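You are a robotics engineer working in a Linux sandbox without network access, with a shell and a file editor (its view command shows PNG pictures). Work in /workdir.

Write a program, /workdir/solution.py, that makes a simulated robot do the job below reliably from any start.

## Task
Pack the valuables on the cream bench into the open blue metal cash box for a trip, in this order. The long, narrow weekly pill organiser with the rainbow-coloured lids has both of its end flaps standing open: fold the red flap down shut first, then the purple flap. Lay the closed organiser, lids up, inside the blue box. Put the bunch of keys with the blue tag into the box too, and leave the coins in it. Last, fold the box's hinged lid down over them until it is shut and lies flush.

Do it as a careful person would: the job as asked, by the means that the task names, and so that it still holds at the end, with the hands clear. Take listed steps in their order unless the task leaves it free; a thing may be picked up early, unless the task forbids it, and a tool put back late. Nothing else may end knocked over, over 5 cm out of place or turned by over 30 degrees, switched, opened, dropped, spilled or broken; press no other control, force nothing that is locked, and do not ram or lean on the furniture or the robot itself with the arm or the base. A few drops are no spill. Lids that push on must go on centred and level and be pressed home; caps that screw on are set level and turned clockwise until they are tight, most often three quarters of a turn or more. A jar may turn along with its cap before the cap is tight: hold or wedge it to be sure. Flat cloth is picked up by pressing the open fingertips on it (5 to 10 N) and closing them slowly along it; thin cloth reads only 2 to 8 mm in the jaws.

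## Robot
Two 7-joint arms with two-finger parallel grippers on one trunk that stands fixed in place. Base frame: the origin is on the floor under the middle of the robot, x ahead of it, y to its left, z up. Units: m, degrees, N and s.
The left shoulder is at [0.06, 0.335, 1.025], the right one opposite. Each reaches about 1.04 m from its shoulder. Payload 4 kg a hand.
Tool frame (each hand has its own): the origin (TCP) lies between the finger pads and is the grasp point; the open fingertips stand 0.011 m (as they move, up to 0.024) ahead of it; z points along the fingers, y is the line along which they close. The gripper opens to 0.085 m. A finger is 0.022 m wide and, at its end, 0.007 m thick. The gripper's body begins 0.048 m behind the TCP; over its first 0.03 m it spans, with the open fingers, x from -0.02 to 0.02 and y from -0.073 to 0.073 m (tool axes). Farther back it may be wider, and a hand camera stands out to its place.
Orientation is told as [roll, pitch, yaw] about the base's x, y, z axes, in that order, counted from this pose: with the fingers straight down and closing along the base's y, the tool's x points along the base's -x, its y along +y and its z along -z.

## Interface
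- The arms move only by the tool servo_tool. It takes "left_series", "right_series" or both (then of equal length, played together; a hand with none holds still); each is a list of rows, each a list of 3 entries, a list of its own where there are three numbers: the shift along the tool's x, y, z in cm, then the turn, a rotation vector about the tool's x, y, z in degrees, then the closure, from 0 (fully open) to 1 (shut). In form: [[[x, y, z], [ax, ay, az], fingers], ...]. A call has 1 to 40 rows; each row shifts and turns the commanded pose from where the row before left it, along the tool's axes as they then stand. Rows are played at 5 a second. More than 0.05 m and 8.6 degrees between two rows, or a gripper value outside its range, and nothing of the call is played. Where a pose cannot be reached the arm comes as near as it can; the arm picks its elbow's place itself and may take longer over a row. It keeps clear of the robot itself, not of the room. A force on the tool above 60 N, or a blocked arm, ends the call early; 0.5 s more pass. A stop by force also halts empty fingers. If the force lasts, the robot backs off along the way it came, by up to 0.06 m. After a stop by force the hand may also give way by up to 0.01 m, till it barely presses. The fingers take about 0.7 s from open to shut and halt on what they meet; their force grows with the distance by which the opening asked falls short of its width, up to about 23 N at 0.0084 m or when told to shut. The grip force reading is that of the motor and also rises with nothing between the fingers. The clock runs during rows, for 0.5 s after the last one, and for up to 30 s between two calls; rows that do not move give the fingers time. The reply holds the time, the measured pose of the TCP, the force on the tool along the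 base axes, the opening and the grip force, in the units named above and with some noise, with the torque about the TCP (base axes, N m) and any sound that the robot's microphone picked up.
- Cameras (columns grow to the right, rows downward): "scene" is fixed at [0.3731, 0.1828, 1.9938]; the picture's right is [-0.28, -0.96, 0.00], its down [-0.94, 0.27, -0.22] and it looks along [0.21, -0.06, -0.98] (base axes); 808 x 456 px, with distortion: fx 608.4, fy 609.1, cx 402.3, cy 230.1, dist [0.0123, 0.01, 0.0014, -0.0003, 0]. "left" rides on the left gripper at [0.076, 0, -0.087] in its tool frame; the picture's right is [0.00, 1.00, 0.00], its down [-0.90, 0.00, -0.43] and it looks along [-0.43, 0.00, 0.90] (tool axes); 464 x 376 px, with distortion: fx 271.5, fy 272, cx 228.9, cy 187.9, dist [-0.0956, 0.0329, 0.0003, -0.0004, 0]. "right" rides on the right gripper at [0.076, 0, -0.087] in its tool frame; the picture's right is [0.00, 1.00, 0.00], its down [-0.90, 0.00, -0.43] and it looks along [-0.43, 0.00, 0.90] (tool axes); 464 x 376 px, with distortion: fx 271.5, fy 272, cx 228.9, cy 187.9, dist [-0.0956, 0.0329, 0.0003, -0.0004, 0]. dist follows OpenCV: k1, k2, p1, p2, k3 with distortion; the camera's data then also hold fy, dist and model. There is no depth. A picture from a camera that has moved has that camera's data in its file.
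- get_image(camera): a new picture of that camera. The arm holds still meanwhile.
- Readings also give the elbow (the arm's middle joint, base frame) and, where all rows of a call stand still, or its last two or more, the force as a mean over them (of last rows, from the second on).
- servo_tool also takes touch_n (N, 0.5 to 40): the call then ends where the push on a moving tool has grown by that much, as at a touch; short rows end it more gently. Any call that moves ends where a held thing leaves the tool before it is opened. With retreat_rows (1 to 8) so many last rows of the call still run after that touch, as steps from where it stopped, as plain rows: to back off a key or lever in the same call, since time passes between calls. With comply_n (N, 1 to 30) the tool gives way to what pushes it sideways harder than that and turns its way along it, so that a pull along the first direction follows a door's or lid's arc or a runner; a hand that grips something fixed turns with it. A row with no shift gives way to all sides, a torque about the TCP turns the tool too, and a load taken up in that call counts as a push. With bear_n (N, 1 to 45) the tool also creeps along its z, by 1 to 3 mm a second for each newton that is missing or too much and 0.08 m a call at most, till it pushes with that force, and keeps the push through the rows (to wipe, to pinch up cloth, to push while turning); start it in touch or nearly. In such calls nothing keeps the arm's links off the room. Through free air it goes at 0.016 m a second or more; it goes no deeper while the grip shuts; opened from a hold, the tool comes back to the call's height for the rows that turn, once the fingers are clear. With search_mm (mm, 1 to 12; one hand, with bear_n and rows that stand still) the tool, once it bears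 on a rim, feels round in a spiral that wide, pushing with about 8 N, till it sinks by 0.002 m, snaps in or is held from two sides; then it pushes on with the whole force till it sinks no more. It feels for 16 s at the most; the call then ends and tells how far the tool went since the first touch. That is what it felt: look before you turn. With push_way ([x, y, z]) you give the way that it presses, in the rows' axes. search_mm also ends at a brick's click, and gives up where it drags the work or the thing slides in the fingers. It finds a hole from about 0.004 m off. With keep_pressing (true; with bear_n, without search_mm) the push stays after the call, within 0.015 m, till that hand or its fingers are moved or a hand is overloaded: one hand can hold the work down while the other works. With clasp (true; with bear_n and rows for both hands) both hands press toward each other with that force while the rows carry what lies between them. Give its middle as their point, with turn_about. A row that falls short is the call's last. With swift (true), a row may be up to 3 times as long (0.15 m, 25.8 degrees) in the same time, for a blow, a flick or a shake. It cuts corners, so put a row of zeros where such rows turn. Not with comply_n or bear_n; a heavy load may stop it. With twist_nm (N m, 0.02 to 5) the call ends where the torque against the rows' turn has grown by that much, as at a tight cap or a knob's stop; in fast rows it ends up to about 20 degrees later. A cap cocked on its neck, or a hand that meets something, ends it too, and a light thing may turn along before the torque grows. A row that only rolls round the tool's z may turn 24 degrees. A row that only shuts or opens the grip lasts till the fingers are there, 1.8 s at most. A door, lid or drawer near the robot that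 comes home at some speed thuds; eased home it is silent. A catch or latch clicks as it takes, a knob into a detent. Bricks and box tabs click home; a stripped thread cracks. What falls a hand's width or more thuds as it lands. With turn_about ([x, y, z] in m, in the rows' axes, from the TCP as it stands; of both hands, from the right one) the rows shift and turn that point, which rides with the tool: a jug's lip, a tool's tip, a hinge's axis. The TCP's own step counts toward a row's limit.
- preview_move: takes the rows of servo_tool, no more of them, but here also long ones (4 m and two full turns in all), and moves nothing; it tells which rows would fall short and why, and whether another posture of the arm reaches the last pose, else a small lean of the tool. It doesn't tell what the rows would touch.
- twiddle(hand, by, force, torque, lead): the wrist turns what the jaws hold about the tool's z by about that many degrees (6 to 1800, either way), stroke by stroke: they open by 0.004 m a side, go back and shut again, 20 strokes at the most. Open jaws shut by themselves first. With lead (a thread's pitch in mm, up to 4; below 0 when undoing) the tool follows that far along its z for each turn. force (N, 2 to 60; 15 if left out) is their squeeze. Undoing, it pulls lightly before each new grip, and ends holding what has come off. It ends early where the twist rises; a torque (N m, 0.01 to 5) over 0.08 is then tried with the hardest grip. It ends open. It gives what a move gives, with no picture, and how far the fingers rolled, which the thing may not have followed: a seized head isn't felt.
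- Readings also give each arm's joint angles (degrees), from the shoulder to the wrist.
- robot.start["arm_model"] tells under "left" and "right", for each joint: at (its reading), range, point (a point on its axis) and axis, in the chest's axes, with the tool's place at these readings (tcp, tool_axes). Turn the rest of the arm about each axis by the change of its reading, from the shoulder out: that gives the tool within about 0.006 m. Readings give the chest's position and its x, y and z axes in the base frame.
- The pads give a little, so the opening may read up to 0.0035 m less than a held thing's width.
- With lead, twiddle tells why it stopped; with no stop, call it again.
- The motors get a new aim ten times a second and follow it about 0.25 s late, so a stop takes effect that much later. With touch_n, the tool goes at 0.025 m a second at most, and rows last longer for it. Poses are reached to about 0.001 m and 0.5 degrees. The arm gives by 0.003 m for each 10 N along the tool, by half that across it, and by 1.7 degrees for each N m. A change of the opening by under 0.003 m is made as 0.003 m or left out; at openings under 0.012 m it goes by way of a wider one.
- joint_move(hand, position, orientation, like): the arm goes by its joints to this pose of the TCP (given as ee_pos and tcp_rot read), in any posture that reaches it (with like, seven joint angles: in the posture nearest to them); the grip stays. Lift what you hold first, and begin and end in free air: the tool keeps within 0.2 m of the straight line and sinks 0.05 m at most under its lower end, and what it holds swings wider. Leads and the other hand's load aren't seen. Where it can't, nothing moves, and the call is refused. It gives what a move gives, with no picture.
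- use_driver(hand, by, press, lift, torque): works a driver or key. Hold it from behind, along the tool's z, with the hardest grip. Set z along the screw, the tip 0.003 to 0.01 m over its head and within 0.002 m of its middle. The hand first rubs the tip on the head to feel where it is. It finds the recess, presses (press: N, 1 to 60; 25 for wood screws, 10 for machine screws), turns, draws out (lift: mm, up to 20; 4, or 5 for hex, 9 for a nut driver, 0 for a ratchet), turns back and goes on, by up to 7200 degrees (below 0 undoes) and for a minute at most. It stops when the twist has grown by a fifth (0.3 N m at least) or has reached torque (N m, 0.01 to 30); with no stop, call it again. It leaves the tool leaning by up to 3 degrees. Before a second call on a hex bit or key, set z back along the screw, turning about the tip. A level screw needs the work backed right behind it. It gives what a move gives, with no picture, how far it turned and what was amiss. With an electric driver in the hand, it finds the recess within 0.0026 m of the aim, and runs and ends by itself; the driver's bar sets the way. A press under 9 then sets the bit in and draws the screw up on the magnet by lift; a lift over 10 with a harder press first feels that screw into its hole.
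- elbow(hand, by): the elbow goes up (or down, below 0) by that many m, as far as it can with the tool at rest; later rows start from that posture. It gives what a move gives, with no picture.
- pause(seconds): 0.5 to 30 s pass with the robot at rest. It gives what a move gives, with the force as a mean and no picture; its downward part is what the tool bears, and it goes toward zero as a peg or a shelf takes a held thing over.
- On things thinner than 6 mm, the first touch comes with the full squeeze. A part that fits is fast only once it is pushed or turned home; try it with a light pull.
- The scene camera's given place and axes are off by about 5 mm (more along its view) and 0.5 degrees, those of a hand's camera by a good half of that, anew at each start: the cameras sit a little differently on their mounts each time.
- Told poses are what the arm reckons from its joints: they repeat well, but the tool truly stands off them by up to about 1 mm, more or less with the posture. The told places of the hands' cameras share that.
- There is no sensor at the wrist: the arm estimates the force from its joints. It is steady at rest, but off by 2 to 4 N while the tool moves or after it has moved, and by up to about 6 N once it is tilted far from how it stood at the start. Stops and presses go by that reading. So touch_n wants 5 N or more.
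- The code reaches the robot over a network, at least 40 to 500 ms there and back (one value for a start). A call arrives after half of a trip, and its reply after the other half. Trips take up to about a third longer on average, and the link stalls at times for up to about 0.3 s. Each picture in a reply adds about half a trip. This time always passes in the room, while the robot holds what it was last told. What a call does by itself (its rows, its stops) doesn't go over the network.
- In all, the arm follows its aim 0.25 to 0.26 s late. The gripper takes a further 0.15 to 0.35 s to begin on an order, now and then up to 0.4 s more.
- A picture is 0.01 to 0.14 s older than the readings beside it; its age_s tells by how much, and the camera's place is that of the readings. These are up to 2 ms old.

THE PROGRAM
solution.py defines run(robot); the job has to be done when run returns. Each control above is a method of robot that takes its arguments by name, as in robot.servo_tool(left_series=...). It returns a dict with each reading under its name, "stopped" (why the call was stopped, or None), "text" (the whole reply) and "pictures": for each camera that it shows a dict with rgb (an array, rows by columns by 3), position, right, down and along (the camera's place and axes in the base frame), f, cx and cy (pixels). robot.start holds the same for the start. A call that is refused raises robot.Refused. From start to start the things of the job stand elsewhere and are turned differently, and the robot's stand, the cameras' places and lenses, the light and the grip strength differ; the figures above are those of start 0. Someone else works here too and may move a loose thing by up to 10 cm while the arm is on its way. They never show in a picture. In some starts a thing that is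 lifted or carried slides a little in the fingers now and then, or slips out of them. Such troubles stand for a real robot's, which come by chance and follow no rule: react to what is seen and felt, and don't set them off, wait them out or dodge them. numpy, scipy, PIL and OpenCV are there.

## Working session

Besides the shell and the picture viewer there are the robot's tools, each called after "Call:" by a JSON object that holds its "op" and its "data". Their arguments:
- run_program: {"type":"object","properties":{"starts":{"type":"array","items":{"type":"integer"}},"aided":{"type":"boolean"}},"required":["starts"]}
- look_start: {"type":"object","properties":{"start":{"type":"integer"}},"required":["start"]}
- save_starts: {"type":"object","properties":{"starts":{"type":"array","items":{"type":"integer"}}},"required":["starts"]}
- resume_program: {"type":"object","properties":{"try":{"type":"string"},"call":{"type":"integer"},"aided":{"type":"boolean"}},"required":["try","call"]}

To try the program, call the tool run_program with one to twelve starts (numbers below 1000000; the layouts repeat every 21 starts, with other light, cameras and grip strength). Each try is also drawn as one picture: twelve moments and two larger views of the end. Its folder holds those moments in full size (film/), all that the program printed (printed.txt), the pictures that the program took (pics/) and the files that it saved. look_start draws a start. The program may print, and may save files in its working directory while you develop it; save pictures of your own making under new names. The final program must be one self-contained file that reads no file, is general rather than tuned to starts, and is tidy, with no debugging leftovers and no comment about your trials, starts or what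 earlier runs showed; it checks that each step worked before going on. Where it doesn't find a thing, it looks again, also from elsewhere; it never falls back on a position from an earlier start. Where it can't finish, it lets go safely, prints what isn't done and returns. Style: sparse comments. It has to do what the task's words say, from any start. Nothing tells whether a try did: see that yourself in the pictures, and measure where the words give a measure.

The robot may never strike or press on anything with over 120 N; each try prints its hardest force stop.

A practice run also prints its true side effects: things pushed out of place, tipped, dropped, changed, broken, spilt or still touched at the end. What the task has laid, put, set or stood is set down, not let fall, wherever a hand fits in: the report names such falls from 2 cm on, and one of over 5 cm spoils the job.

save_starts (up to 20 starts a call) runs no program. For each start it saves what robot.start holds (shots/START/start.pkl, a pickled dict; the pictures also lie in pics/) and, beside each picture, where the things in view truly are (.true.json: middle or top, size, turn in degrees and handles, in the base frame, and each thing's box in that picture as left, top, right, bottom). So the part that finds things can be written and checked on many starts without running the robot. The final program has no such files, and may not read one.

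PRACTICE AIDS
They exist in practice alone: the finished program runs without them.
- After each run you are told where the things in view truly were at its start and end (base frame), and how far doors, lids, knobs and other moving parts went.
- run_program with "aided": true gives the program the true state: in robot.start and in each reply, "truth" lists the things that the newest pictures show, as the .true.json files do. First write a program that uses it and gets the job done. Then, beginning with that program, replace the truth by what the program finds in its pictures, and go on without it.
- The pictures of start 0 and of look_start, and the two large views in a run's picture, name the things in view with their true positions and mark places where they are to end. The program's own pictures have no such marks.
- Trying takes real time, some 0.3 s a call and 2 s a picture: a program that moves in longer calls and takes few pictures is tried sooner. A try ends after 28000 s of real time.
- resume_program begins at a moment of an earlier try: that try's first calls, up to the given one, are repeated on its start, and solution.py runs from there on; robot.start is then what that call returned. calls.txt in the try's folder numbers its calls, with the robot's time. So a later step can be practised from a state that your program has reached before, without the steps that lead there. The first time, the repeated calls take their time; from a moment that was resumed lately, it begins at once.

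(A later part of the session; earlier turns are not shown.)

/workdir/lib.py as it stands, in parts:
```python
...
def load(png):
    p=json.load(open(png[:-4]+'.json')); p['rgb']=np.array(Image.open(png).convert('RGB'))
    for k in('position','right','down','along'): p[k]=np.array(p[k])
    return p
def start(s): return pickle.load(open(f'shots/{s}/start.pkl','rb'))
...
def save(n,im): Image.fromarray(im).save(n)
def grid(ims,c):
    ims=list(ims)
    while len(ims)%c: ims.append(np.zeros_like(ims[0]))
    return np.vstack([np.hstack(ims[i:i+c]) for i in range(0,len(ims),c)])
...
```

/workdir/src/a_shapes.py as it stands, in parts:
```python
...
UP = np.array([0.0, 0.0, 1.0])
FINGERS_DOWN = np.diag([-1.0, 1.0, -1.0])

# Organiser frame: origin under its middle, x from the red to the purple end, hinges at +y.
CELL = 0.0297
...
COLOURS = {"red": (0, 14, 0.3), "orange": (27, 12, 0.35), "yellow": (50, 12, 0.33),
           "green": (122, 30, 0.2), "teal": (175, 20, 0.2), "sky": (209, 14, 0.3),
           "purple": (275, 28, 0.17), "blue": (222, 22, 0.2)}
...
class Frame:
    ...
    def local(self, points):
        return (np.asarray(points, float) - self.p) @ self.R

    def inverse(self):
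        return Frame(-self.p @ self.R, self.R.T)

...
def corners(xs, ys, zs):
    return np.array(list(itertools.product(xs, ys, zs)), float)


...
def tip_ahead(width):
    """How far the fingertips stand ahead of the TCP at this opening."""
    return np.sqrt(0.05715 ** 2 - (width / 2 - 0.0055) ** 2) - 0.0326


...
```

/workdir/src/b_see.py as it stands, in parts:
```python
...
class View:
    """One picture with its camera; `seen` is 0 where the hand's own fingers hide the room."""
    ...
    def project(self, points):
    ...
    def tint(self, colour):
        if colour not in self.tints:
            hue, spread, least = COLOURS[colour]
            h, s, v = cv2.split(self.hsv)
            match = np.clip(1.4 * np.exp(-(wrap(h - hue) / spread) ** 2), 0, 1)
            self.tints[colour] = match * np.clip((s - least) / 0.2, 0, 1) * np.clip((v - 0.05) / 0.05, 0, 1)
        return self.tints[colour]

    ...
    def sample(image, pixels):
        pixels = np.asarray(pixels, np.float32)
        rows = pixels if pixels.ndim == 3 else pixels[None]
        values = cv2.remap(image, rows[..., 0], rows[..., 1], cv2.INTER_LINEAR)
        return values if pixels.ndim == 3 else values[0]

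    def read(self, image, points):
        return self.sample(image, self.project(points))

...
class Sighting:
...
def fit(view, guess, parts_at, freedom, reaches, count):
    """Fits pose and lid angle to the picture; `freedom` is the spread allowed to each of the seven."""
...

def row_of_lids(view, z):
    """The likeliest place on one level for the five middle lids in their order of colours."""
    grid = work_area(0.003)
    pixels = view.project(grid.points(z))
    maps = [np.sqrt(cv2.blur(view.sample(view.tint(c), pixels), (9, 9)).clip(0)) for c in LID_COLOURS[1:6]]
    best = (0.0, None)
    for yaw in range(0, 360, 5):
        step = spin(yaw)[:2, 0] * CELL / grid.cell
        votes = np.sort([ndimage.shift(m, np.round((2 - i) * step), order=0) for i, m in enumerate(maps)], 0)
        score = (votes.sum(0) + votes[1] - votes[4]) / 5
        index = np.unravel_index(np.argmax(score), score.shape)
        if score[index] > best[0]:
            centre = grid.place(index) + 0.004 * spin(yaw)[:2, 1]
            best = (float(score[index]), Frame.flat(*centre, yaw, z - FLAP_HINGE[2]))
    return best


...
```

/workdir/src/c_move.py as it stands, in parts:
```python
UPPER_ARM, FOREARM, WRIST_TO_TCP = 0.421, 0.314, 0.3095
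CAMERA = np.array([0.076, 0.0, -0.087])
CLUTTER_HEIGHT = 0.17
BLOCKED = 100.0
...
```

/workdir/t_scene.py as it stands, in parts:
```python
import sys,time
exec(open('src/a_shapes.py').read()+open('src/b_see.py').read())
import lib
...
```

```bash
cd /workdir && cut -c1-230 runs/010_start5/printed.txt | head -100
```

```text
== recover
    choose: left [0.33, 0.45, 1.1] yaw 60 lean [-0.0, -0.0] d0.484 bend 86-86 wind 59/59 (0.0s)
  [1] t3 l n9 tn- [0.33, 0.45, 1.1] F [0.8, 0.0, -0.6] w 0.0851 j4,6,7 97.3 87.2 119.6  
    choose: right [0.33, -0.45, 1.1] yaw 60 lean [-0.0, -0.0] d0.484 bend 86-86 wind 61/61 (0.0s)
  [2] t11 r n39 tn- [0.33, -0.45, 1.099] F [0.8, 0.4, -0.1] w 0.0851 j4,6,7 99.6 83.2 -97.0  
  [3] get_image {'camera': 'scene'}  O[0.613, 0.238, 0.821] -53.0 t0 K[0.602, -0.298, 0.813] -29.0 t0 B[0.62, -0.113, 0.836] -91.0 t0 mon110.0 sun110.0 cas105.0
    find_box: q0.99 lid 105.0 [0.618, -0.123, 0.81] yaw -91.3 tilt 0.0 ERR [-1.5, -9.7] -0.3 (0.7s)
    fit_organiser: q0.99 lid 0.0 [0.612, 0.224, 0.81] yaw -53.4 tilt 0.0 ERR [-1.1, -14.1] -0.4 (0.1s)
    choose: right [0.557, -0.096, 1.142] yaw 90 lean [-11.0, 11.0] d0.674 bend 103-103 wind 48/48 (0.1s)
  [4] t17 r n16 tn- [0.556, -0.096, 1.141] F [1.0, 0.1, 0.3] w 0.0851 j4,6,7 48.7 96.6 -119.9  
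  [5] get_image {'camera': 'right'}  O[0.613, 0.238, 0.821] -53.0 t0 K[0.602, -0.298, 0.813] -29.0 t0 B[0.62, -0.113, 0.836] -91.0 t0 mon110.0 sun110.0 cas105.0
    fit_organiser: q0.99 lid 0.0 [0.612, 0.224, 0.81] yaw -53.4 tilt 0.0 ERR [-1.1, -14.1] -0.4 (0.1s)
    choose: right [0.519, 0.222, 0.986] yaw 180 lean [-30.0, 0.0] d0.674 bend 77-77 wind 102/102 (0.1s)
  [6] t23 r n16 tn- [0.517, 0.222, 0.984] F [0.0, -0.6, -1.1] w 0.0851 j4,6,7 48.8 70.5 -71.5  
  [7] get_image {'camera': 'right'}  O[0.613, 0.238, 0.821] -53.0 t0 K[0.602, -0.298, 0.813] -29.0 t0 B[0.62, -0.113, 0.836] -91.0 t0 mon110.0 sun110.0 cas105.0
    fit_organiser: q1.00 lid 0.0 [0.618, 0.238, 0.81] yaw -53.1 tilt 0.0 ERR [4.9, 0.3] -0.1 (0.1s)
    flap_angle: 110.0 (0.0s)
    flap_angle: 110.0 (0.0s)
    survey: box q0.97 lid 105.4 [0.621, -0.117, 0.81] yaw -91.3 tilt 0.0 ERR [0.7, -4.4] -0.3 scene_error [-2.5 -5.2  0. ] (4.6s)
== fold_flap 0
    choose: left [0.564, 0.303, 0.867] yaw 157 lean [-0.0, -0.0] d0.607 bend 59-76 wind 173/184 (0.3s)
    choose: right [0.33, -0.45, 1.1] yaw 180 lean [-0.0, -0.0] d0.484 bend 86-86 wind 181/181 (0.0s)
  [8] t30 r n25 tn- [0.33, -0.451, 1.098] F [1.0, -0.5, -1.3] w 0.0851 j4,6,7 99.4 83.3 23.5  
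  [9] t35 l n14 tn- [0.619, 0.344, 0.953] F [-0.6, 0.6, 1.0] w 0.0 j4,6,7 68.6 76.1 7.3  
  [10] get_image {'camera': 'left'}  O[0.613, 0.238, 0.821] -53.0 t0 K[0.602, -0.298, 0.813] -29.0 t0 B[0.62, -0.113, 0.836] -91.0 t0 mon110.0 sun110.0 cas105.0
    fit_organiser: q0.78 lid 0.0 [0.612, 0.238, 0.81] yaw -53.5 tilt 0.0 ERR [-1.4, -0.2] -0.5 (0.2s)
  [11] t39 l n14 tn9 [0.613, 0.343, 0.893] F [0.0, 1.0, 1.9] w 0.0 j4,6,7 75.8 66.9 5.4  
  [12] t43 l n18 tn9 [0.559, 0.303, 0.866] F [0.4, 0.4, 0.4] w 0.0 j4,6,7 90.0 57.5 -2.9  
  [13] t46 l n20 tn12 [0.559, 0.303, 0.859] F [0.0, 2.0, 1.4] w 0.0 j4,6,7 90.7 56.2 -3.3 stopped in row 8 (left hand): the force on the tool changed by as much as was asked; the commanded pose now li click
  [14] t46 l n1 tn- [0.558, 0.304, 0.866] F [-0.1, 0.8, -1.5] w 0.0 j4,6,7 90.0 57.6 -2.5  
  [15] t48 l n3 tn- [0.558, 0.304, 0.927] F [0.9, 0.0, -1.3] w 0.0 j4,6,7 85.1 66.0 0.6  
== fold_flap 6
    choose: left [0.659, 0.168, 0.867] yaw 97 lean [-0.0, -0.0] d0.706 bend 72-93 wind 116/127 (0.3s)
  [16] t51 l n9 tn- [0.712, 0.208, 0.953] F [0.8, 0.4, 0.2] w 0.0 j4,6,7 32.4 94.5 60.9  
  [17] get_image {'camera': 'left'}  O[0.612, 0.237, 0.821] -53.0 t0 K[0.602, -0.298, 0.813] -29.0 t0 B[0.62, -0.113, 0.836] -91.0 t0 sun110.0 cas105.0
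    fit_organiser: q1.00 lid 0.0 [0.612, 0.241, 0.81] yaw -52.9 tilt 0.0 ERR [-0.3, 4.1] 0.1 (0.3s)
  [18] t54 l n13 tn9 [0.712, 0.213, 0.893] F [0.9, 0.1, 1.2] w 0.0 j4,6,7 41.7 85.3 57.7  
  [19] t59 l n18 tn9 [0.659, 0.172, 0.866] F [0.3, 2.0, 1.1] w 0.0 j4,6,7 59.5 75.5 46.7  
  [20] t61 l n20 tn12 [0.659, 0.172, 0.861] F [0.0, 0.6, 2.6] w 0.0 j4,6,7 60.3 74.5 46.6 stopped in row 9 (left hand): the force on the tool changed by as much as was asked; the commanded pose now li 
  [21] t62 l n1 tn- [0.659, 0.172, 0.865] F [-0.8, 0.9, -0.3] w 0.0 j4,6,7 59.9 75.0 46.8  
  [22] t65 l n20 tn20 [0.66, 0.172, 0.861] F [0.2, 1.2, 3.2] w 0.0 j4,6,7 60.3 74.2 46.8 stopped in row 11 (left hand): the force on the tool changed by as much as was asked; the commanded pose now l 
  [23] t66 l n1 tn- [0.658, 0.172, 0.865] F [0.1, 1.4, -1.6] w 0.0 j4,6,7 59.3 75.6 47.2  
  [24] t69 l n20 tn30 [0.66, 0.171, 0.859] F [-1.0, 0.7, 3.7] w 0.0 j4,6,7 60.1 74.1 46.9 stopped in row 15 (left hand): the force on the tool changed by as much as was asked; the commanded pose now l click
  [25] t70 l n1 tn- [0.658, 0.172, 0.865] F [0.2, 0.8, 0.0] w 0.0 j4,6,7 59.8 75.0 47.3  
  [26] t72 l n3 tn- [0.658, 0.172, 0.925] F [0.2, 1.0, -0.7] w 0.0 j4,6,7 54.3 82.4 49.7  
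== pack_organiser
While laying the organiser in the box: no hand has room for the next move.
== recover
    choose: left [0.33, 0.45, 1.1] yaw 90 lean [-0.0, -0.0] d0.484 bend 86-86 wind 89/89 (0.1s)
  [27] t76 l n17 tn- [0.329, 0.45, 1.098] F [0.6, 0.3, 0.6] w 0.0 j4,6,7 98.1 83.1 120.6  
  [28] get_image {'camera': 'scene'}  O[0.612, 0.236, 0.821] -53.0 t0 K[0.602, -0.298, 0.813] -29.0 t0 B[0.62, -0.113, 0.836] -91.0 t0 cas105.0
    find_box: q0.99 lid 105.0 [0.621, -0.117, 0.81] yaw -91.3 tilt 0.0 ERR [1.0, -4.5] -0.3 (1.6s)
    fit_organiser: q1.00 lid 0.0 [0.614, 0.228, 0.81] yaw -53.5 tilt 0.0 ERR [1.6, -8.2] -0.5 (0.2s)
    choose: right [0.563, -0.117, 1.144] yaw 180 lean [-15.0, 0.0] d0.634 bend 87-87 wind 138/138 (0.2s)
  [29] t84 r n15 tn- [0.565, -0.117, 1.142] F [-0.5, -0.4, 0.2] w 0.0851 j4,6,7 61.8 82.2 -28.0  
  [30] get_image {'camera': 'right'}  O[0.612, 0.236, 0.821] -53.0 t0 K[0.602, -0.298, 0.813] -29.0 t0 B[0.62, -0.113, 0.836] -91.0 t0 cas105.0
    fit_organiser: q1.00 lid 0.0 [0.614, 0.228, 0.81] yaw -53.5 tilt 0.0 ERR [1.6, -8.2] -0.5 (0.2s)
    choose: right [0.52, 0.225, 0.986] yaw 180 lean [-30.0, 0.0] d0.678 bend 78-78 wind 103/103 (0.1s)
  [31] t90 r n14 tn- [0.522, 0.225, 0.984] F [0.1, -1.8, 0.6] w 0.0851 j4,6,7 47.0 69.3 -67.0  
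  [32] get_image {'camera': 'right'}  O[0.612, 0.236, 0.821] -53.0 t0 K[0.602, -0.298, 0.813] -29.0 t0 B[0.62, -0.113, 0.836] -91.0 t0 cas105.0
    fit_organiser: q1.00 lid 0.0 [0.617, 0.237, 0.81] yaw -53.1 tilt 0.0 ERR [5.0, 0.6] -0.1 (0.2s)
    flap_angle: 0 (0.0s)
    flap_angle: 0 (0.0s)
    survey: box q1.00 lid 104.9 [0.626, -0.112, 0.81] yaw -91.4 tilt 0.0 ERR [5.5, 0.5] -0.4 scene_error [ -6.9 -10.2   0. ] (9.4s)
== pack_organiser
While laying the organiser in the box: no hand has room for the next move.
== recover
    choose: right [0.33, -0.45, 1.1] yaw 180 lean [-0.0, -0.0] d0.484 bend 86-86 wind 181/181 (0.0s)
  [33] t99 r n25 tn- [0.33, -0.449, 1.1] F [0.6, 0.1, 0.0] w 0.0851 j4,6,7 99.6 83.5 22.0  
  [34] get_image {'camera': 'scene'}  O[0.612, 0.236, 0.821] -53.0 t0 K[0.602, -0.298, 0.813] -29.0 t0 B[0.62, -0.113, 0.836] -91.0 t0 cas105.0
    find_box: q0.99 lid 105.0 [0.625, -0.112, 0.81] yaw -91.3 tilt 0.0 ERR [5.4, 0.5] -0.3 (2.0s)
    fit_organiser: q1.00 lid 0.0 [0.618, 0.233, 0.81] yaw -53.4 tilt 0.0 ERR [5.9, -3.2] -0.4 (0.3s)
    choose: right [0.568, -0.112, 1.144] yaw 180 lean [-15.0, 0.0] d0.639 bend 87-87 wind 138/138 (0.2s)
  [35] t108 r n15 tn- [0.569, -0.113, 1.143] F [0.8, -0.5, -0.9] w 0.0851 j4,6,7 60.7 82.5 -23.3  
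  [36] get_image {'camera': 'right'}  O[0.612, 0.236, 0.821] -53.0 t0 K[0.602, -0.298, 0.813] -29.0 t0 B[0.62, -0.113, 0.836] -91.0 t0 cas105.0
    fit_organiser: q1.00 lid 0.0 [0.618, 0.233, 0.81] yaw -53.4 tilt 0.0 ERR [5.9, -3.2] -0.4 (0.3s)
    choose: right [0.525, 0.23, 0.986] yaw 180 lean [-30.0, 0.0] d0.684 bend 78-78 wind 104/104 (0.2s)
  [37] t115 r n14 tn- [0.525, 0.231, 0.984] F [0.2, -0.1, -1.0] w 0.0851 j4,6,7 44.9 68.8 -61.8  
  [38] get_image {'camera': 'right'}  O[0.612, 0.236, 0.821] -53.0 t0 K[0.602, -0.298, 0.813] -29.0 t0 B[0.62, -0.113, 0.836] -91.0 t0 cas105.0
    fit_organiser: q1.00 lid 0.0 [0.617, 0.237, 0.81] yaw -53.4 tilt 0.0 ERR [4.8, 0.8] -0.4 (0.3s)
    flap_angle: 0 (0.0s)
    flap_angle: 0 (0.0s)
    survey: box q1.00 lid 104.9 [0.626, -0.113, 0.81] yaw -91.4 tilt 0.0 ERR [5.7, 0.5] -0.4 scene_error [ -7.1 -10.1   0. ] (10.8s)
== pack_organiser
While laying the organiser in the box: no hand has room for the next move.
== recover
    choose: right [0.33, -0.45, 1.1] yaw 180 lean [-0.0, -0.0] d0.484 bend 86-86 wind 181/181 (0.1s)
  [39] t125 r n25 tn- [0.331, -0.45, 1.098] F [1.1, 0.6, -1.0] w 0.0851 j4,6,7 99.9 83.5 20.5  
  [40] get_image {'camera': 'scene'}  O[0.612, 0.236, 0.821] -53.0 t0 K[0.602, -0.298, 0.813] -29.0 t0 B[0.62, -0.113, 0.836] -91.0 t0 cas105.0
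    find_box: q0.99 lid 105.0 [0.626, -0.113, 0.81] yaw -91.3 tilt 0.0 ERR [5.6, 0.5] -0.3 (1.2s)
    fit_organiser: q1.00 lid 0.0 [0.618, 0.233, 0.81] yaw -53.5 tilt 0.0 ERR [6.2, -3.3] -0.5 (0.1s)
    choose: right [0.568, -0.112, 1.144] yaw 180 lean [-15.0, 0.0] d0.639 bend 87-87 wind 138/138 (0.1s)
  [41] t132 r n15 tn- [0.569, -0.113, 1.142] F [-0.3, -0.3, -1.1] w 0.0851 j4,6,7 61.3 82.6 -17.8  
  [42] get_image {'camera': 'right'}  O[0.612, 0.236, 0.821] -53.0 t0 K[0.602, -0.298, 0.813] -29.0 t0 B[0.62, -0.113, 0.836] -91.0 t0 cas105.0
    fit_organiser: q1.00 lid 0.0 [0.618, 0.233, 0.81] yaw -53.5 tilt 0.0 ERR [6.2, -3.3] -0.5 (0.1s)
    choose: right [0.525, 0.23, 0.986] yaw 180 lean [-30.0, 0.0] d0.684 bend 78-78 wind 104/104 (0.1s)
  [43] t138 r n14 tn- [0.525, 0.231, 0.984] F [-0.5, -0.9, -0.3] w 0.0851 j4,6,7 44.9 68.6 -55.4  
  [44] get_image {'camera': 'right'}  O[0.612, 0.236, 0.821] -53.0 t0 K[0.602, -0.298, 0.813] -29.0 t0 B[0.62, -0.113, 0.836] -91.0 t0 cas105.0
    fit_organiser: q0.99 lid 0.0 [0.617, 0.237, 0.81] yaw -53.3 tilt 0.0 ERR [5.1, 0.9] -0.3 (0.2s)
    flap_angle: 0 (0.0s)
```

```bash
cd /workdir && ls runs/010_start5/pics | head -40; python3 - <<'E'
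import lib,cv2,numpy as np,glob
fs=sorted(glob.glob('runs/010_start5/pics/*_left.png')+glob.glob('runs/010_start5/pics/*_right.png'))[:6]
lib.save('v/a.png',lib.grid([lib.load(f)['rgb'] for f in fs],3))
print(fs)
E
```

```text
000_left.json
000_left.png
000_right.json
000_right.png
000_scene.json
000_scene.png
004_scene.json
004_scene.png
007_right.json
007_right.png
010_right.json
010_right.png
014_left.json
014_left.png
024_left.json
024_left.png
039_scene.json
039_scene.png
042_right.json
042_right.png
045_right.json
045_right.png
048_scene.json
048_scene.png
051_right.json
051_right.png
054_right.json
054_right.png
057_scene.json
057_scene.png
060_right.json
060_right.png
062_right.json
062_right.png
065_scene.json
065_scene.png
068_right.json
068_right.png
070_right.json
070_right.png
['runs/010_start5/pics/000_left.png', 'runs/010_start5/pics/000_right.png', 'runs/010_start5/pics/007_right.png', 'runs/010_start5/pics/010_right.png', 'runs/010_start5/pics/014_left.png', 'runs/010_start5/pics/024_left.png']
```

View /workdir/v/a.png

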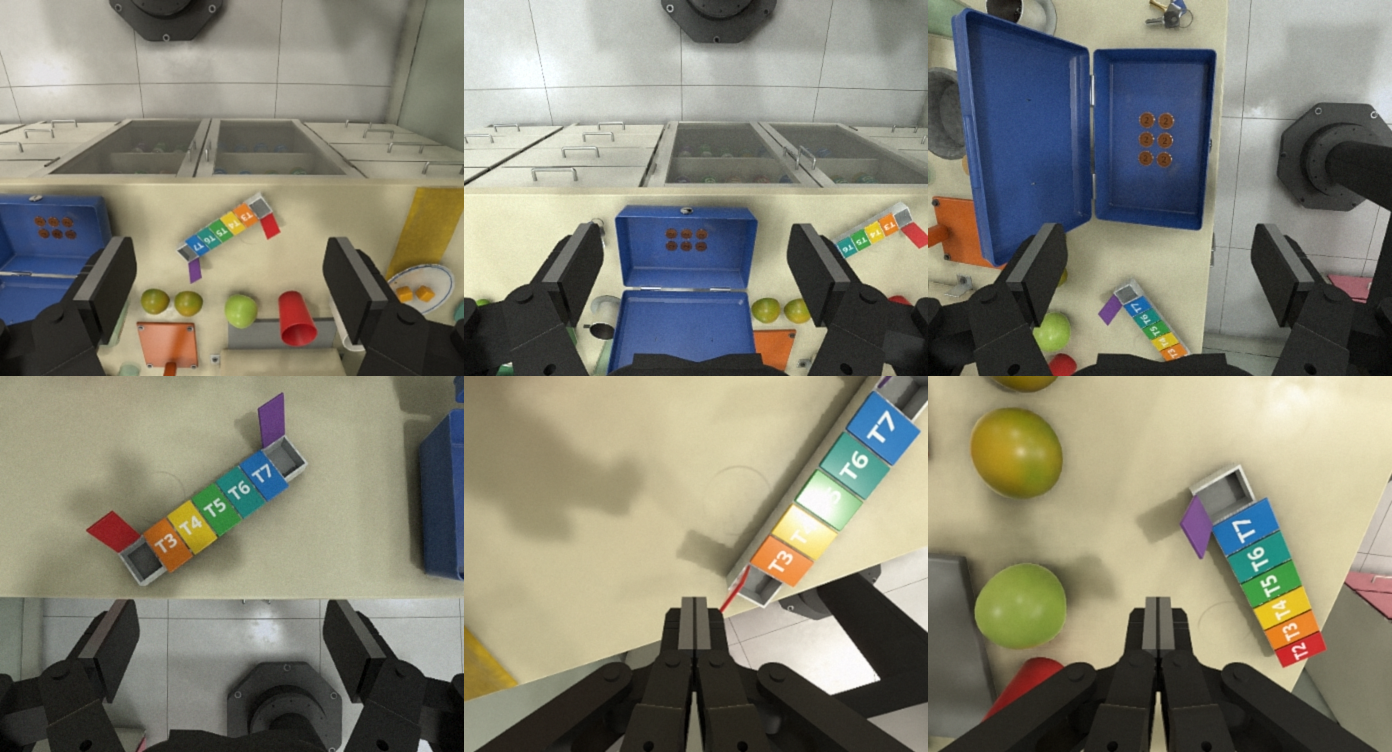

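```bash
cd /workdir && python3 - <<'E'
s=open('src/b_see.py').read()
s=s.replace('''        if colour not in self.tints:
            hue, spread, least = COLOURS[colour]
            h, s, v = cv2.split(self.hsv)
''','''        h, s, v = self.hsv[..., 0], self.hsv[..., 1], self.hsv[..., 2]
        if colour == "dark":
            return np.clip((0.55 - v) / 0.15, 0, 1) * np.clip((0.16 - s * v) / 0.08, 0, 1)
        if colour not in self.tints:
            hue, spread, least = COLOURS[colour]
''')
s=s.replace('''def row_of_lids(''','''def fit_mount(picture, tool, width):
    """How the room has to be moved, in the tool's frame, to appear where this camera shows it: told by the pads."""
    pads = [("dark", corners((-0.011, 0.011), side * (width / 2 + np.array([0, 0.007])),
                             tip_ahead(width) - np.array([0, 0.036])) - CAMERA) for side in (-1, 1)]
    told = Frame(tool(CAMERA), tool.R)
    seen = fit(View(picture), Sighting(told, 0.0), lambda _: pads, (0.004,) * 3 + (0.006,) * 3 + (0.01,),
               (0.012, 0.006, 0.003, 0.0015), 80)
    return Sighting(tool.inverse() @ seen.frame @ told.inverse() @ tool, seen.quality)


def row_of_lids(''')
open('src/b_see.py','w').write(s)
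s=open('src/c_move.py').read()
s=s.replace("CAMERA = np.array([0.076, 0.0, -0.087])\n","")
open('src/c_move.py','w').write(s)
s=open('src/a_shapes.py').read()
s=s.replace("FINGERS_DOWN = np.diag([-1.0, 1.0, -1.0])\n","FINGERS_DOWN = np.diag([-1.0, 1.0, -1.0])\nCAMERA = np.array([0.076, 0.0, -0.087])\n")
open('src/a_shapes.py','w').write(s)
E
cat > t_mount.py <<'E'
import sys,time
exec(open('src/a_shapes.py').read()+open('src/b_see.py').read())
import lib
A=[];ims=[]
for s in range(41):
    st=lib.start(s)
    for side in ('left','right'):
        tool=Frame(np.array(st[side+'_ee_pos']),Rotation.from_euler('xyz',st[side+'_tcp_rot'],degrees=True).as_matrix()@FINGERS_DOWN)
        p=st['pictures'][side]; w=st[side+'_gripper_width']
        m=fit_mount(p,tool,w)
        d=m.frame(CAMERA)-CAMERA
        A.append([*d*1000,*Rotation.from_matrix(m.frame.R).as_rotvec(degrees=True),m.quality])
        if s<12: print(s,side,np.round(A[-1],2),np.round(tool.local(p['position']),4))
        v=View(p); im=cv2.resize(p['rgb'],None,fx=2,fy=2,interpolation=cv2.INTER_CUBIC)
        for sd in(-1,1):
            P=corners((-0.011, 0.011), sd * (w / 2 + np.array([0, 0.007])),tip_ahead(w) - np.array([0, 0.036]))
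            h=cv2.convexHull(((v.project((tool@m.frame)(P))+.5)*2-.5).astype(np.float32))
            cv2.polylines(im,[np.round(h*16).astype(np.int32)],True,(255,0,0),1,cv2.LINE_AA,4)
        ims.append(np.hstack([im[400:700,130:330],im[400:700,600:800]]))
A=np.array(A);print(A.mean(0).round(2),A.std(0).round(2),np.sort(A[:,-1])[:10])
lib.save('v/a.png',lib.grid(ims[:16],4))
E
python3 t_mount.py
```

```text
0 left [ 5.98 -0.01  5.66  0.5  -5.13  0.16  0.65] [ 0.076  -0.0003 -0.087 ]
0 right [ 9.92  4.07  0.49  0.27 -4.83  0.15  0.72] [ 0.0756  0.0008 -0.0864]
1 left [ 5.49  2.44  7.71  0.45 -3.92  0.67  0.65] [ 0.0767  0.0001 -0.0871]
1 right [ 7.87  1.72  8.62  0.81 -3.22  1.61  0.74] [ 0.077  -0.0011 -0.0861]
2 left [ 8.52  3.24  0.39  1.99 -3.63 -1.27  0.53] [ 0.0766  0.0004 -0.087 ]
2 right [10.45 -3.92  5.6   0.12 -4.75 -0.05  0.72] [ 0.0772  0.     -0.0862]
3 left [ 5.11  0.93  7.98  0.43 -5.01  0.09  0.64] [ 0.0756 -0.0001 -0.087 ]
3 right [ 7.    2.17  1.87  0.09 -4.32  0.51  0.71] [ 0.0756  0.001  -0.0862]
4 left [ 1.311e+01 -2.000e-01  1.750e+00 -1.000e-02 -4.790e+00  1.300e-01
  6.700e-01] [ 0.0767 -0.0006 -0.087 ]
4 right [ 3.61 -1.18 10.57 -0.08 -4.9   0.05  0.73] [ 0.0762 -0.001  -0.0861]
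5 left [ 5.11  3.35 -0.59  0.55 -3.44  0.98  0.73] [ 0.0759  0.0005 -0.087 ]
5 right [10.34  1.77  6.3  -0.07 -4.43  0.03  0.73] [ 0.0765  0.0009 -0.0863]
6 left [ 7.99  8.13  5.22  0.33 -2.78  2.55  0.62] [ 0.0769  0.0003 -0.087 ]
6 right [ 8.77 -1.97  5.7   0.29 -4.62 -0.04  0.76] [ 0.0768 -0.0004 -0.0862]
7 left [ 7.72  1.84  7.12  0.19 -4.81  0.19  0.63] [ 0.0763 -0.0002 -0.087 ]
7 right [ 7.57  1.39  2.31 -0.16 -4.67  0.2   0.76] [ 0.0755 -0.0002 -0.0866]
8 left [ 4.04  2.84  4.15  0.54 -3.63  2.28  0.73] [ 0.0766  0.0002 -0.0868]
8 right [ 6.5  -2.83  6.49  0.15 -5.07 -0.11  0.75] [ 0.0769 -0.0008 -0.0862]
9 left [ 5.07  1.05  9.45  0.06 -4.86  0.    0.7 ] [ 0.0759  0.0007 -0.0872]
9 right [ 8.9  -2.48  4.7   0.03 -4.87  0.26  0.75] [ 0.0772  0.0006 -0.0864]
10 left [ 3.98 -0.57  1.25 -0.61 -2.75  0.29  0.44] [ 0.0768 -0.0003 -0.0871]
10 right [ 9.87 -1.61  0.19 -0.22 -4.8  -0.17  0.76] [ 0.0759 -0.0006 -0.0863]
11 left [10.22 -0.84  3.47  0.48 -4.66 -0.03  0.72] [ 0.0762  0.0007 -0.0869]
11 right [11.19 -1.22  1.14 -0.29 -4.66  0.28  0.76] [ 0.0772  0.0002 -0.086 ]
[ 7.62  0.46  4.19  0.19 -4.43  0.32  0.69] [2.3  2.43 3.17 0.56 0.88 0.87 0.08] [0.44375 0.45    0.4625  0.5125  0.51875 0.525   0.53125 0.55625 0.59375
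 0.60625]
```

View /workdir/v/a.png

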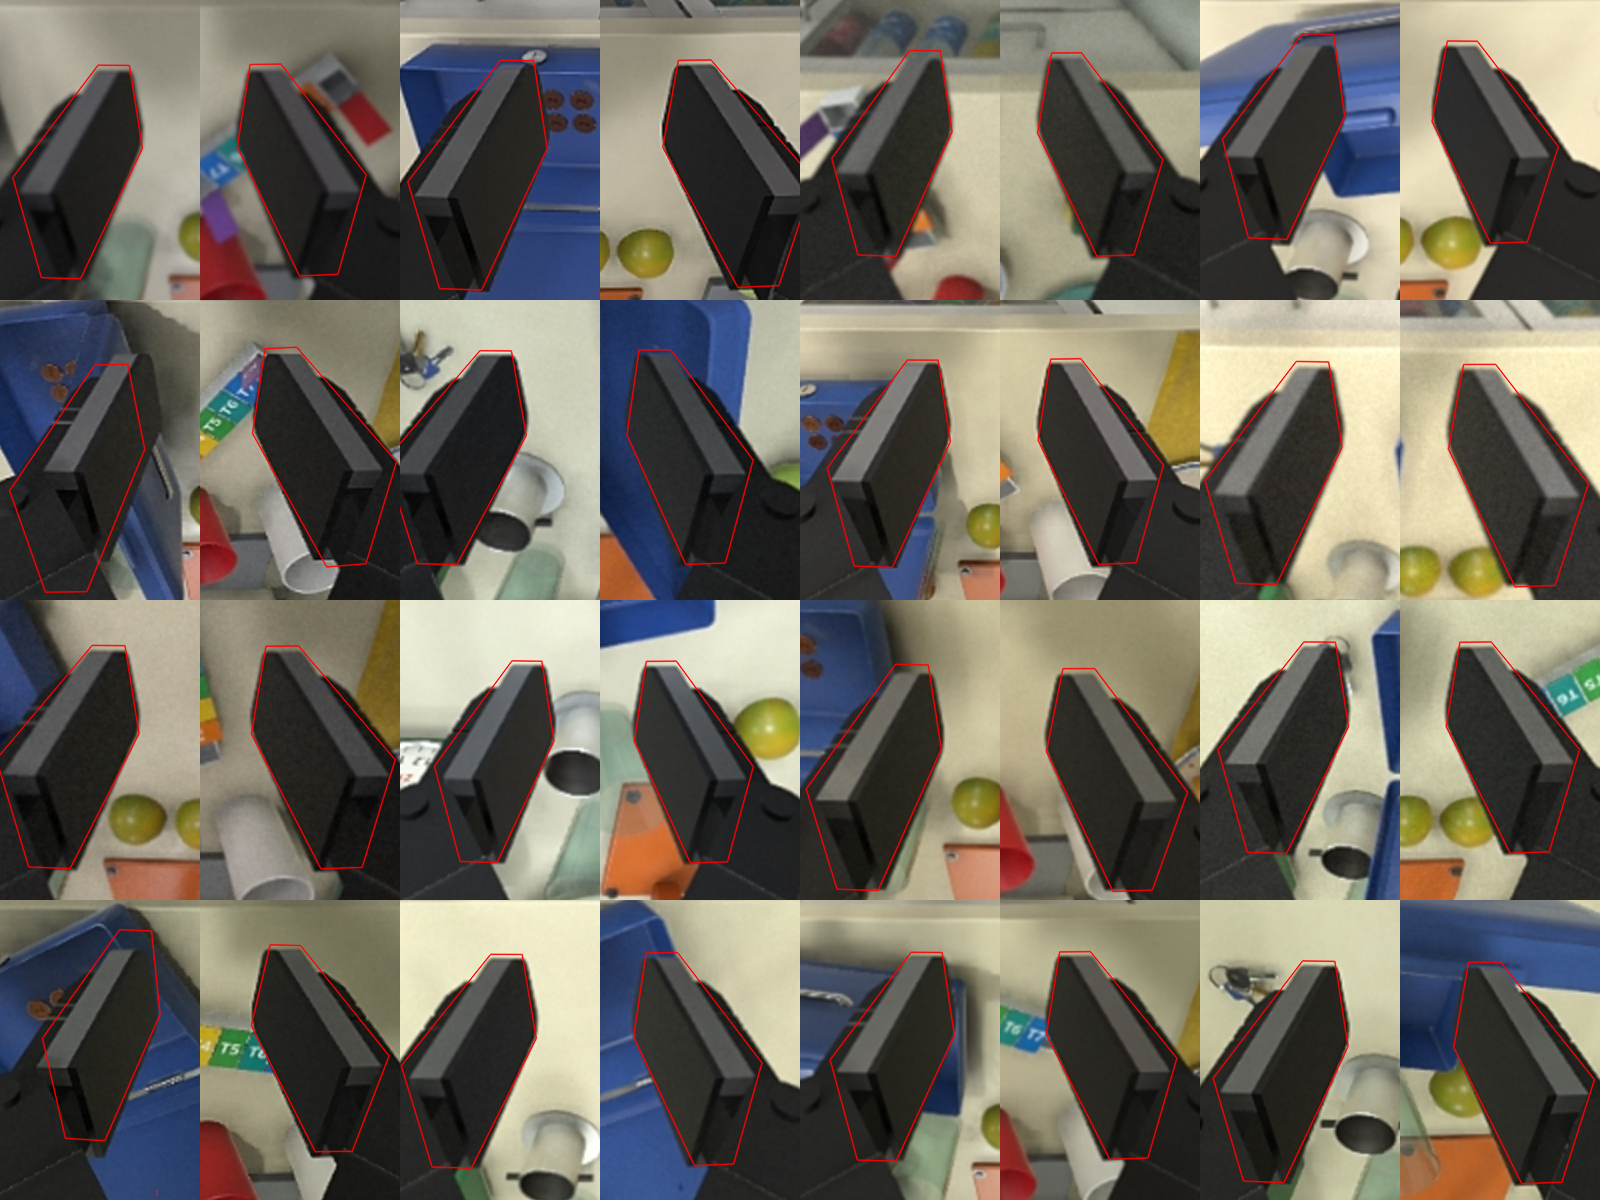

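```bash
cd /workdir && python3 - <<'E'
s=open('src/b_see.py').read()
s=s.replace('''        h, s, v = self.hsv[..., 0], self.hsv[..., 1], self.hsv[..., 2]
        if colour == "dark":
            return np.clip((0.55 - v) / 0.15, 0, 1) * np.clip((0.16 - s * v) / 0.08, 0, 1)
        if colour not in self.tints:
            hue, spread, least = COLOURS[colour]
''','''        if colour not in self.tints:
            hue, spread, least = COLOURS[colour]
            h, s, v = cv2.split(self.hsv)
''')
old=s[s.index("def fit_mount("):s.index("def row_of_lids(")]
new='''def mount_error(view, tool, width):
    """How far a hand's camera sits off its told place (tool axes), from where it shows the open pads."""
    edge = np.array([(0.011, 0.006, 0), (0.011, 0, 0), (-0.011, 0, 0), (-0.011, 0, -0.028)])
    edge += [0, width / 2, tip_ahead(width)]
    points, normals = [], []
    for side, (a, b) in itertools.product((-1, 1), zip(edge, edge[1:])):
        line = np.linspace(a, b, 14)[1:-1] * [1, side, 1]
        u, v = np.diff(view.project(tool(line[[0, -1]])), axis=0)[0]
        points.append(line)
        normals.append(np.tile(side * np.array([-v, u]) / np.hypot(u, v), (len(line), 1)))
    points, normals, error = np.vstack(points), np.vstack(normals), np.zeros(3)
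    for reach, gap in ((0.011, 2.5), (0.003, 1.5), (0.0008, 1.0)):
        errors = error + corners(*[np.linspace(-reach, reach, 15)] * 3)
        pixels = view.project(tool(points - errors[:, None]))
        pad, room = (view.sample(view.rgb, pixels + sign * gap * normals) for sign in (-1, 1))
        contrast = np.sqrt(np.linalg.norm(room - pad, axis=2)) * np.clip(room.max(2) / (pad.max(2) + 0.01), 0, 1)
        error = errors[np.argmax(contrast.mean(1))]
    return error, contrast.mean(1).max()


'''
s=s.replace(old,new)
open('src/b_see.py','w').write(s)
E
cat > t_mount.py <<'E'
import sys,time
exec(open('src/a_shapes.py').read()+open('src/b_see.py').read())
import lib
A=[];ims=[]
for s in range(41):
    st=lib.start(s)
    for side in ('left','right'):
        p=st['pictures'][side]; w=st[side+'_gripper_width']
        R=Rotation.from_euler('xyz',st[side+'_tcp_rot'],degrees=True).as_matrix()@FINGERS_DOWN
        tool=Frame(p['position']-R@CAMERA,R)
        v=View(p);t0=time.time()
        d,q=mount_error(v,tool,w)
        A.append([*d*1000,q])
        if s<8: print(s,side,np.round(A[-1],2),time.time()-t0)
        im=cv2.resize(p['rgb'],None,fx=2,fy=2,interpolation=cv2.INTER_CUBIC)
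        for sd in(-1,1):
            P=(np.array([(0.011, 0.006, 0), (0.011, 0, 0), (-0.011, 0, 0), (-0.011, 0, -0.028)])+[0,w/2,tip_ahead(w)])*[1,sd,1]
            h=((v.project(tool(P-d))+.5)*2-.5)
            cv2.polylines(im,[np.round(h*16).astype(np.int32)],False,(255,0,0),1,cv2.LINE_AA,4)
        ims.append(np.hstack([im[400:700,130:330],im[400:700,600:800]]))
A=np.array(A);print(A.mean(0).round(2),A.std(0).round(2),np.sort(A[:,-1])[:10],np.abs(A).max(0))
lib.save('v/a.png',lib.grid([ims[i] for i in np.argsort(A[:,-1])[:12]],4))
E
python3 t_mount.py
```

```text
0 left [3.31 0.94 0.97 0.55] 0.26171875
0 right [-2.37 -2.71  4.77  0.51] 0.2208728790283203
1 left [ 2.94 -0.43 -2.83  0.52] 0.19181394577026367
1 right [ 0.34  1.14 -3.8   0.56] 0.19573473930358887
2 left [ 0.86 -3.8  -1.26  0.45] 0.19648337364196777
2 right [ 0.57  4.06 -0.23  0.51] 0.1929309368133545
3 left [ 3.26 -0.57 -1.23  0.61] 0.20669126510620117
3 right [ 1.03 -0.31  3.69  0.67] 0.212141752243042
4 left [-3.11 -0.43  3.77  0.56] 0.21085739135742188
4 right [ 5.97  0.11 -4.17  0.68] 0.2002580165863037
5 left [ 1.63 -0.31  3.06  0.54] 0.18938112258911133
5 right [-1.91 -0.91 -0.2   0.64] 0.20032882690429688
6 left [-0.63 -2.26 -0.4   0.46] 0.21612238883972168
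6 right [0.43 2.   0.83 0.56] 0.20846319198608398
7 left [  8.2   -5.37 -10.97   0.56] 0.2431037425994873
7 right [ 0.77 -1.91  3.43  0.53] 0.33878517150878906
[1.64 0.32 0.58 0.56] [2.36 2.3  3.45 0.07] [0.41764709 0.44931391 0.45562279 0.45840824 0.462455   0.46487892
 0.46957508 0.47146618 0.47274092 0.48331344] [ 8.2        10.34285714 10.97142857  0.73270118]
```

View /workdir/v/a.png

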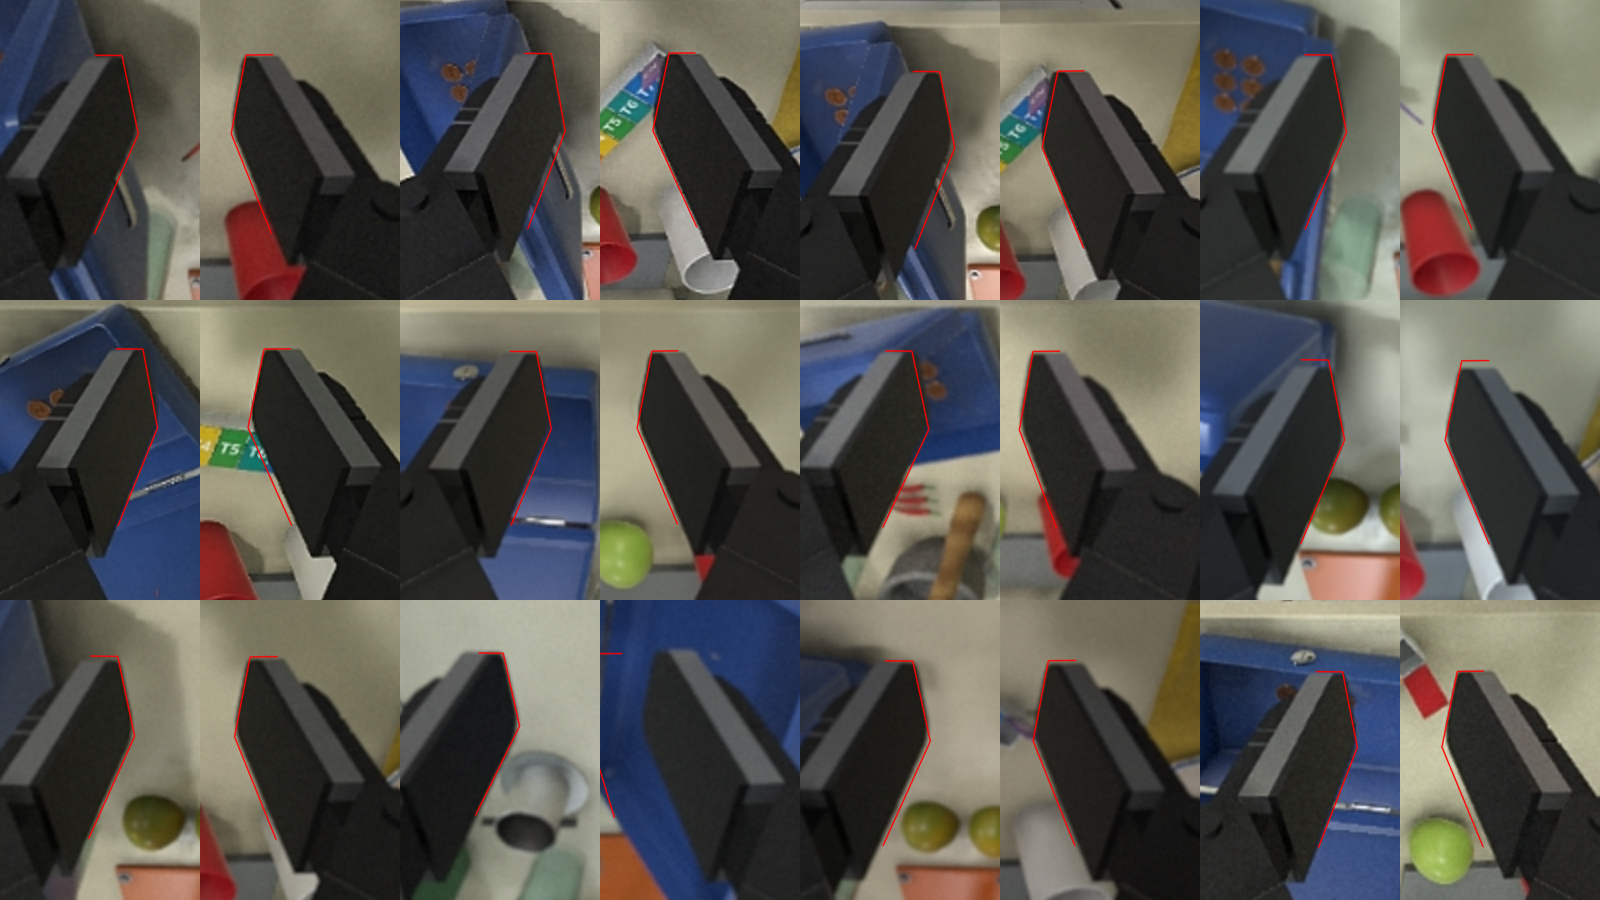

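```bash
cd /workdir && cat > t_pad.py <<'E'
exec(open('src/a_shapes.py').read()+open('src/b_see.py').read())
import lib
# measure the pad's corner pixels precisely, relative to the present fit
rows=[]
for s in range(41):
    st=lib.start(s)
    for side in ('left','right'):
        p=st['pictures'][side]; w=st[side+'_gripper_width']
        R=Rotation.from_euler('xyz',st[side+'_tcp_rot'],degrees=True).as_matrix()@FINGERS_DOWN
        tool=Frame(p['position']-R@CAMERA,R); v=View(p)
        d,q=mount_error(v,tool,w)
        if q<0.56 or np.abs(d).max()>0.008: continue
        edge = np.array([(0.011, 0.005, 0), (0.011, 0, 0), (-0.011, 0, 0), (-0.011, 0, -0.03)])+[0, w / 2, tip_ahead(w)]
        r=[]
        for sd in (-1,1):
            for a,b in zip(edge,edge[1:]):
                line=np.linspace(a,b,7)[1:-1]*[1,sd,1]
                px=v.project(tool(line-d)); u,t=px[-1]-px[0]; n=sd*np.array([-t,u])/np.hypot(u,t)
                st_=np.arange(-5,5.01,0.25)
                c=v.sample(v.rgb,px[:,None]+st_[None,:,None]*n)
                g=np.linalg.norm(c[:,2:]-c[:,:-2],axis=2)**3
                r+=list((g@st_[1:-1])/g.sum(1))
        rows.append([*d*1000,w*1000]+r)
A=np.array(rows);np.set_printoptions(linewidth=200,suppress=True)
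print(len(A),A[:,:4].mean(0));print(np.median(A[:,4:],0).reshape(2,3,5).round(2))
E
python3 t_pad.py
```

```text
34 [ 1.29327731  0.22184874  1.27394958 85.2       ]
[[[-0.49 -0.49 -0.45 -0.42 -0.46]
  [ 0.97  0.92  0.95  0.92  0.18]
  [-1.13 -1.12 -1.18 -1.3  -1.09]]

 [[-0.36 -0.57 -0.64 -0.51 -0.47]
  [ 0.66  0.84  0.82  0.89  0.19]
  [-1.2  -1.18 -1.1  -1.32 -1.16]]]
```

```bash
cd /workdir && cat > t_pad.py <<'E'
exec(open('src/a_shapes.py').read()+open('src/b_see.py').read())
import lib
data=[]
def E(w,hx=0.011,dy=0,dz=0): return np.array([(hx, 0.005, 0), (hx, 0, 0), (-hx, 0, 0), (-hx, 0, -0.03)])+[0, w / 2+dy, tip_ahead(w)+dz]
for s in range(41):
    st=lib.start(s)
    for side in ('left','right'):
        p=st['pictures'][side]; w=st[side+'_gripper_width']
        R=Rotation.from_euler('xyz',st[side+'_tcp_rot'],degrees=True).as_matrix()@FINGERS_DOWN
        tool=Frame(p['position']-R@CAMERA,R); v=View(p)
        d,q=mount_error(v,tool,w)
        if np.abs(d).max()>0.009: continue
        edge=E(w); T=[];N=[]
        for sd in (-1,1):
            for a,b in zip(edge,edge[1:]):
                line=np.linspace(a,b,7)[1:-1]*[1,sd,1]
                px=v.project(tool(line-d)); u,t=px[-1]-px[0]; n=sd*np.array([-t,u])/np.hypot(u,t)
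                st_=np.arange(-5,5.01,0.25)
                c=v.sample(v.rgb,px[:,None]+st_[None,:,None]*n)
                g=np.linalg.norm(c[:,2:]-c[:,:-2],axis=2)**3
                T.append(px+n*((g@st_[1:-1])/g.sum(1))[:,None]);N.append(np.tile(n,(5,1)))
        data.append((v,tool,w,np.vstack(T),np.vstack(N),d))
def res(k,m,d):
    v,tool,w,T,N,_=data[k]; edge=E(w,*m)
    P=np.vstack([np.linspace(a,b,7)[1:-1]*[1,sd,1] for sd in(-1,1) for a,b in zip(edge,edge[1:])])
    return ((v.project(tool(P-d))-T)*N).sum(1)
n=len(data)
def f(x):
    m=x[:3]/1000;D=x[3:].reshape(n,3)/1000
    return np.concatenate([res(k,m,D[k]) for k in range(n)]+[100*D.mean(0)*1000])
r=least_squares(f,np.r_[11,0,0,np.array([d[5] for d in data]).ravel()*1000],loss='soft_l1',f_scale=0.5,max_nfev=25)
print(n,r.x[:3],np.median(np.abs(r.fun)),r.x[3:].reshape(n,3).std(0))
print(np.median(r.fun[:-3].reshape(n,-1),0).reshape(2,3,5).round(2))
E
python3 t_pad.py
```

```text
79 [ 9.64898908 -0.74951408 -1.78960372] 0.22842955330985415 [2.08873213 1.89321426 2.97058971]
[[[-0.22 -0.02 -0.01 -0.1  -0.1 ]
  [-0.11 -0.08 -0.07 -0.    0.78]
  [ 0.12  0.1   0.07  0.   -0.04]]

 [[ 0.02  0.23  0.2   0.03 -0.03]
  [-0.07 -0.11 -0.12 -0.17  0.59]
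  [ 0.03  0.07  0.03  0.02 -0.04]]]
```

```bash
cd /workdir && python3 - <<'E'
s=open('src/b_see.py').read()
s=s.replace('''    edge = np.array([(0.011, 0.006, 0), (0.011, 0, 0), (-0.011, 0, 0), (-0.011, 0, -0.028)])
    edge += [0, width / 2, tip_ahead(width)]
''','''    edge = np.array([(0.0097, 0.006, 0), (0.0097, 0, 0), (-0.0097, 0, 0), (-0.0097, 0, -0.028)])
    edge += [0, width / 2 - 0.0007, tip_ahead(width) - 0.0018]
''')
s=s.replace('''        contrast = np.sqrt(np.linalg.norm(room - pad, axis=2)) * np.clip(room.max(2) / (pad.max(2) + 0.01), 0, 1)
''','''        dark_grey = np.clip(1 - np.ptp(pad, axis=2) / 0.3, 0, 1) * np.clip(1.5 - pad.max(2) / 0.5, 0, 1)
        contrast = np.sqrt(np.linalg.norm(room - pad, axis=2)) * dark_grey
''')
open('src/b_see.py','w').write(s)
s=open('t_mount.py').read()
s=s.replace("np.array([(0.011, 0.006, 0), (0.011, 0, 0), (-0.011, 0, 0), (-0.011, 0, -0.028)])+[0,w/2,tip_ahead(w)]","np.array([(0.0097, 0.006, 0), (0.0097, 0, 0), (-0.0097, 0, 0), (-0.0097, 0, -0.028)])+[0,w/2-.0007,tip_ahead(w)-.0018]")
open('t_mount.py','w').write(s)
E
python3 t_mount.py | tail -8
cat > solution.py <<'E'
import numpy as np
def run(robot):
    r=robot.preview_move(left_series=[[[-20,0,0],[0,0,0],0],[[-40,0,0],[0,0,0],0],[[40,0,0],[0,0,0],0],[[0,0,0],[0,0,100],0],[[0,0,0],[0,0,-200],0]])
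    print({k:v for k,v in r.items() if k!='pictures'})
    r=robot.preview_move(left_series=[[[-10,0,0],[0,0,0],0]])
    print({k:v for k,v in r.items() if k!='pictures'})
    r=robot.preview_move(right_series=[[[0,30,0],[0,0,0],0],[[30,0,0],[0,0,0],0]])
    print({k:v for k,v in r.items() if k!='pictures'})
    for by in (0.3,-0.03,-0.03,0.3):
        r=robot.elbow(hand='left',by=by)
        print(r['time'],r['left_elbow'],r['left_joint angles'],r['stopped'],r['text'][:200])
    r=robot.get_image(camera='left'); print(r['pictures']['left']['position'],r.keys())
    print(robot.pause(seconds=0.5)['text'])
E
```

```text
5 left [ 1.03 -0.43  3.26  0.54] 0.41231298446655273
5 right [-3.03 -1.03 -1.14  0.68] 0.4174611568450928
6 left [-2.31 -2.6  -1.37  0.52] 0.4009819030761719
6 right [-0.94  1.89 -0.09  0.59] 0.41058969497680664
7 left [-0.11 -1.46 -2.4   0.53] 0.4314999580383301
7 right [-0.94 -1.46  2.71  0.53] 0.42181992530822754
[-0.33  0.38  0.6   0.58] [2.05 1.85 2.91 0.08] [0.41090795 0.44617346 0.44724506 0.46275344 0.4793593  0.4812001
 0.48158348 0.49045691 0.49829409 0.50036675] [7.25714286 4.28571429 7.37142857 0.83873719]
```

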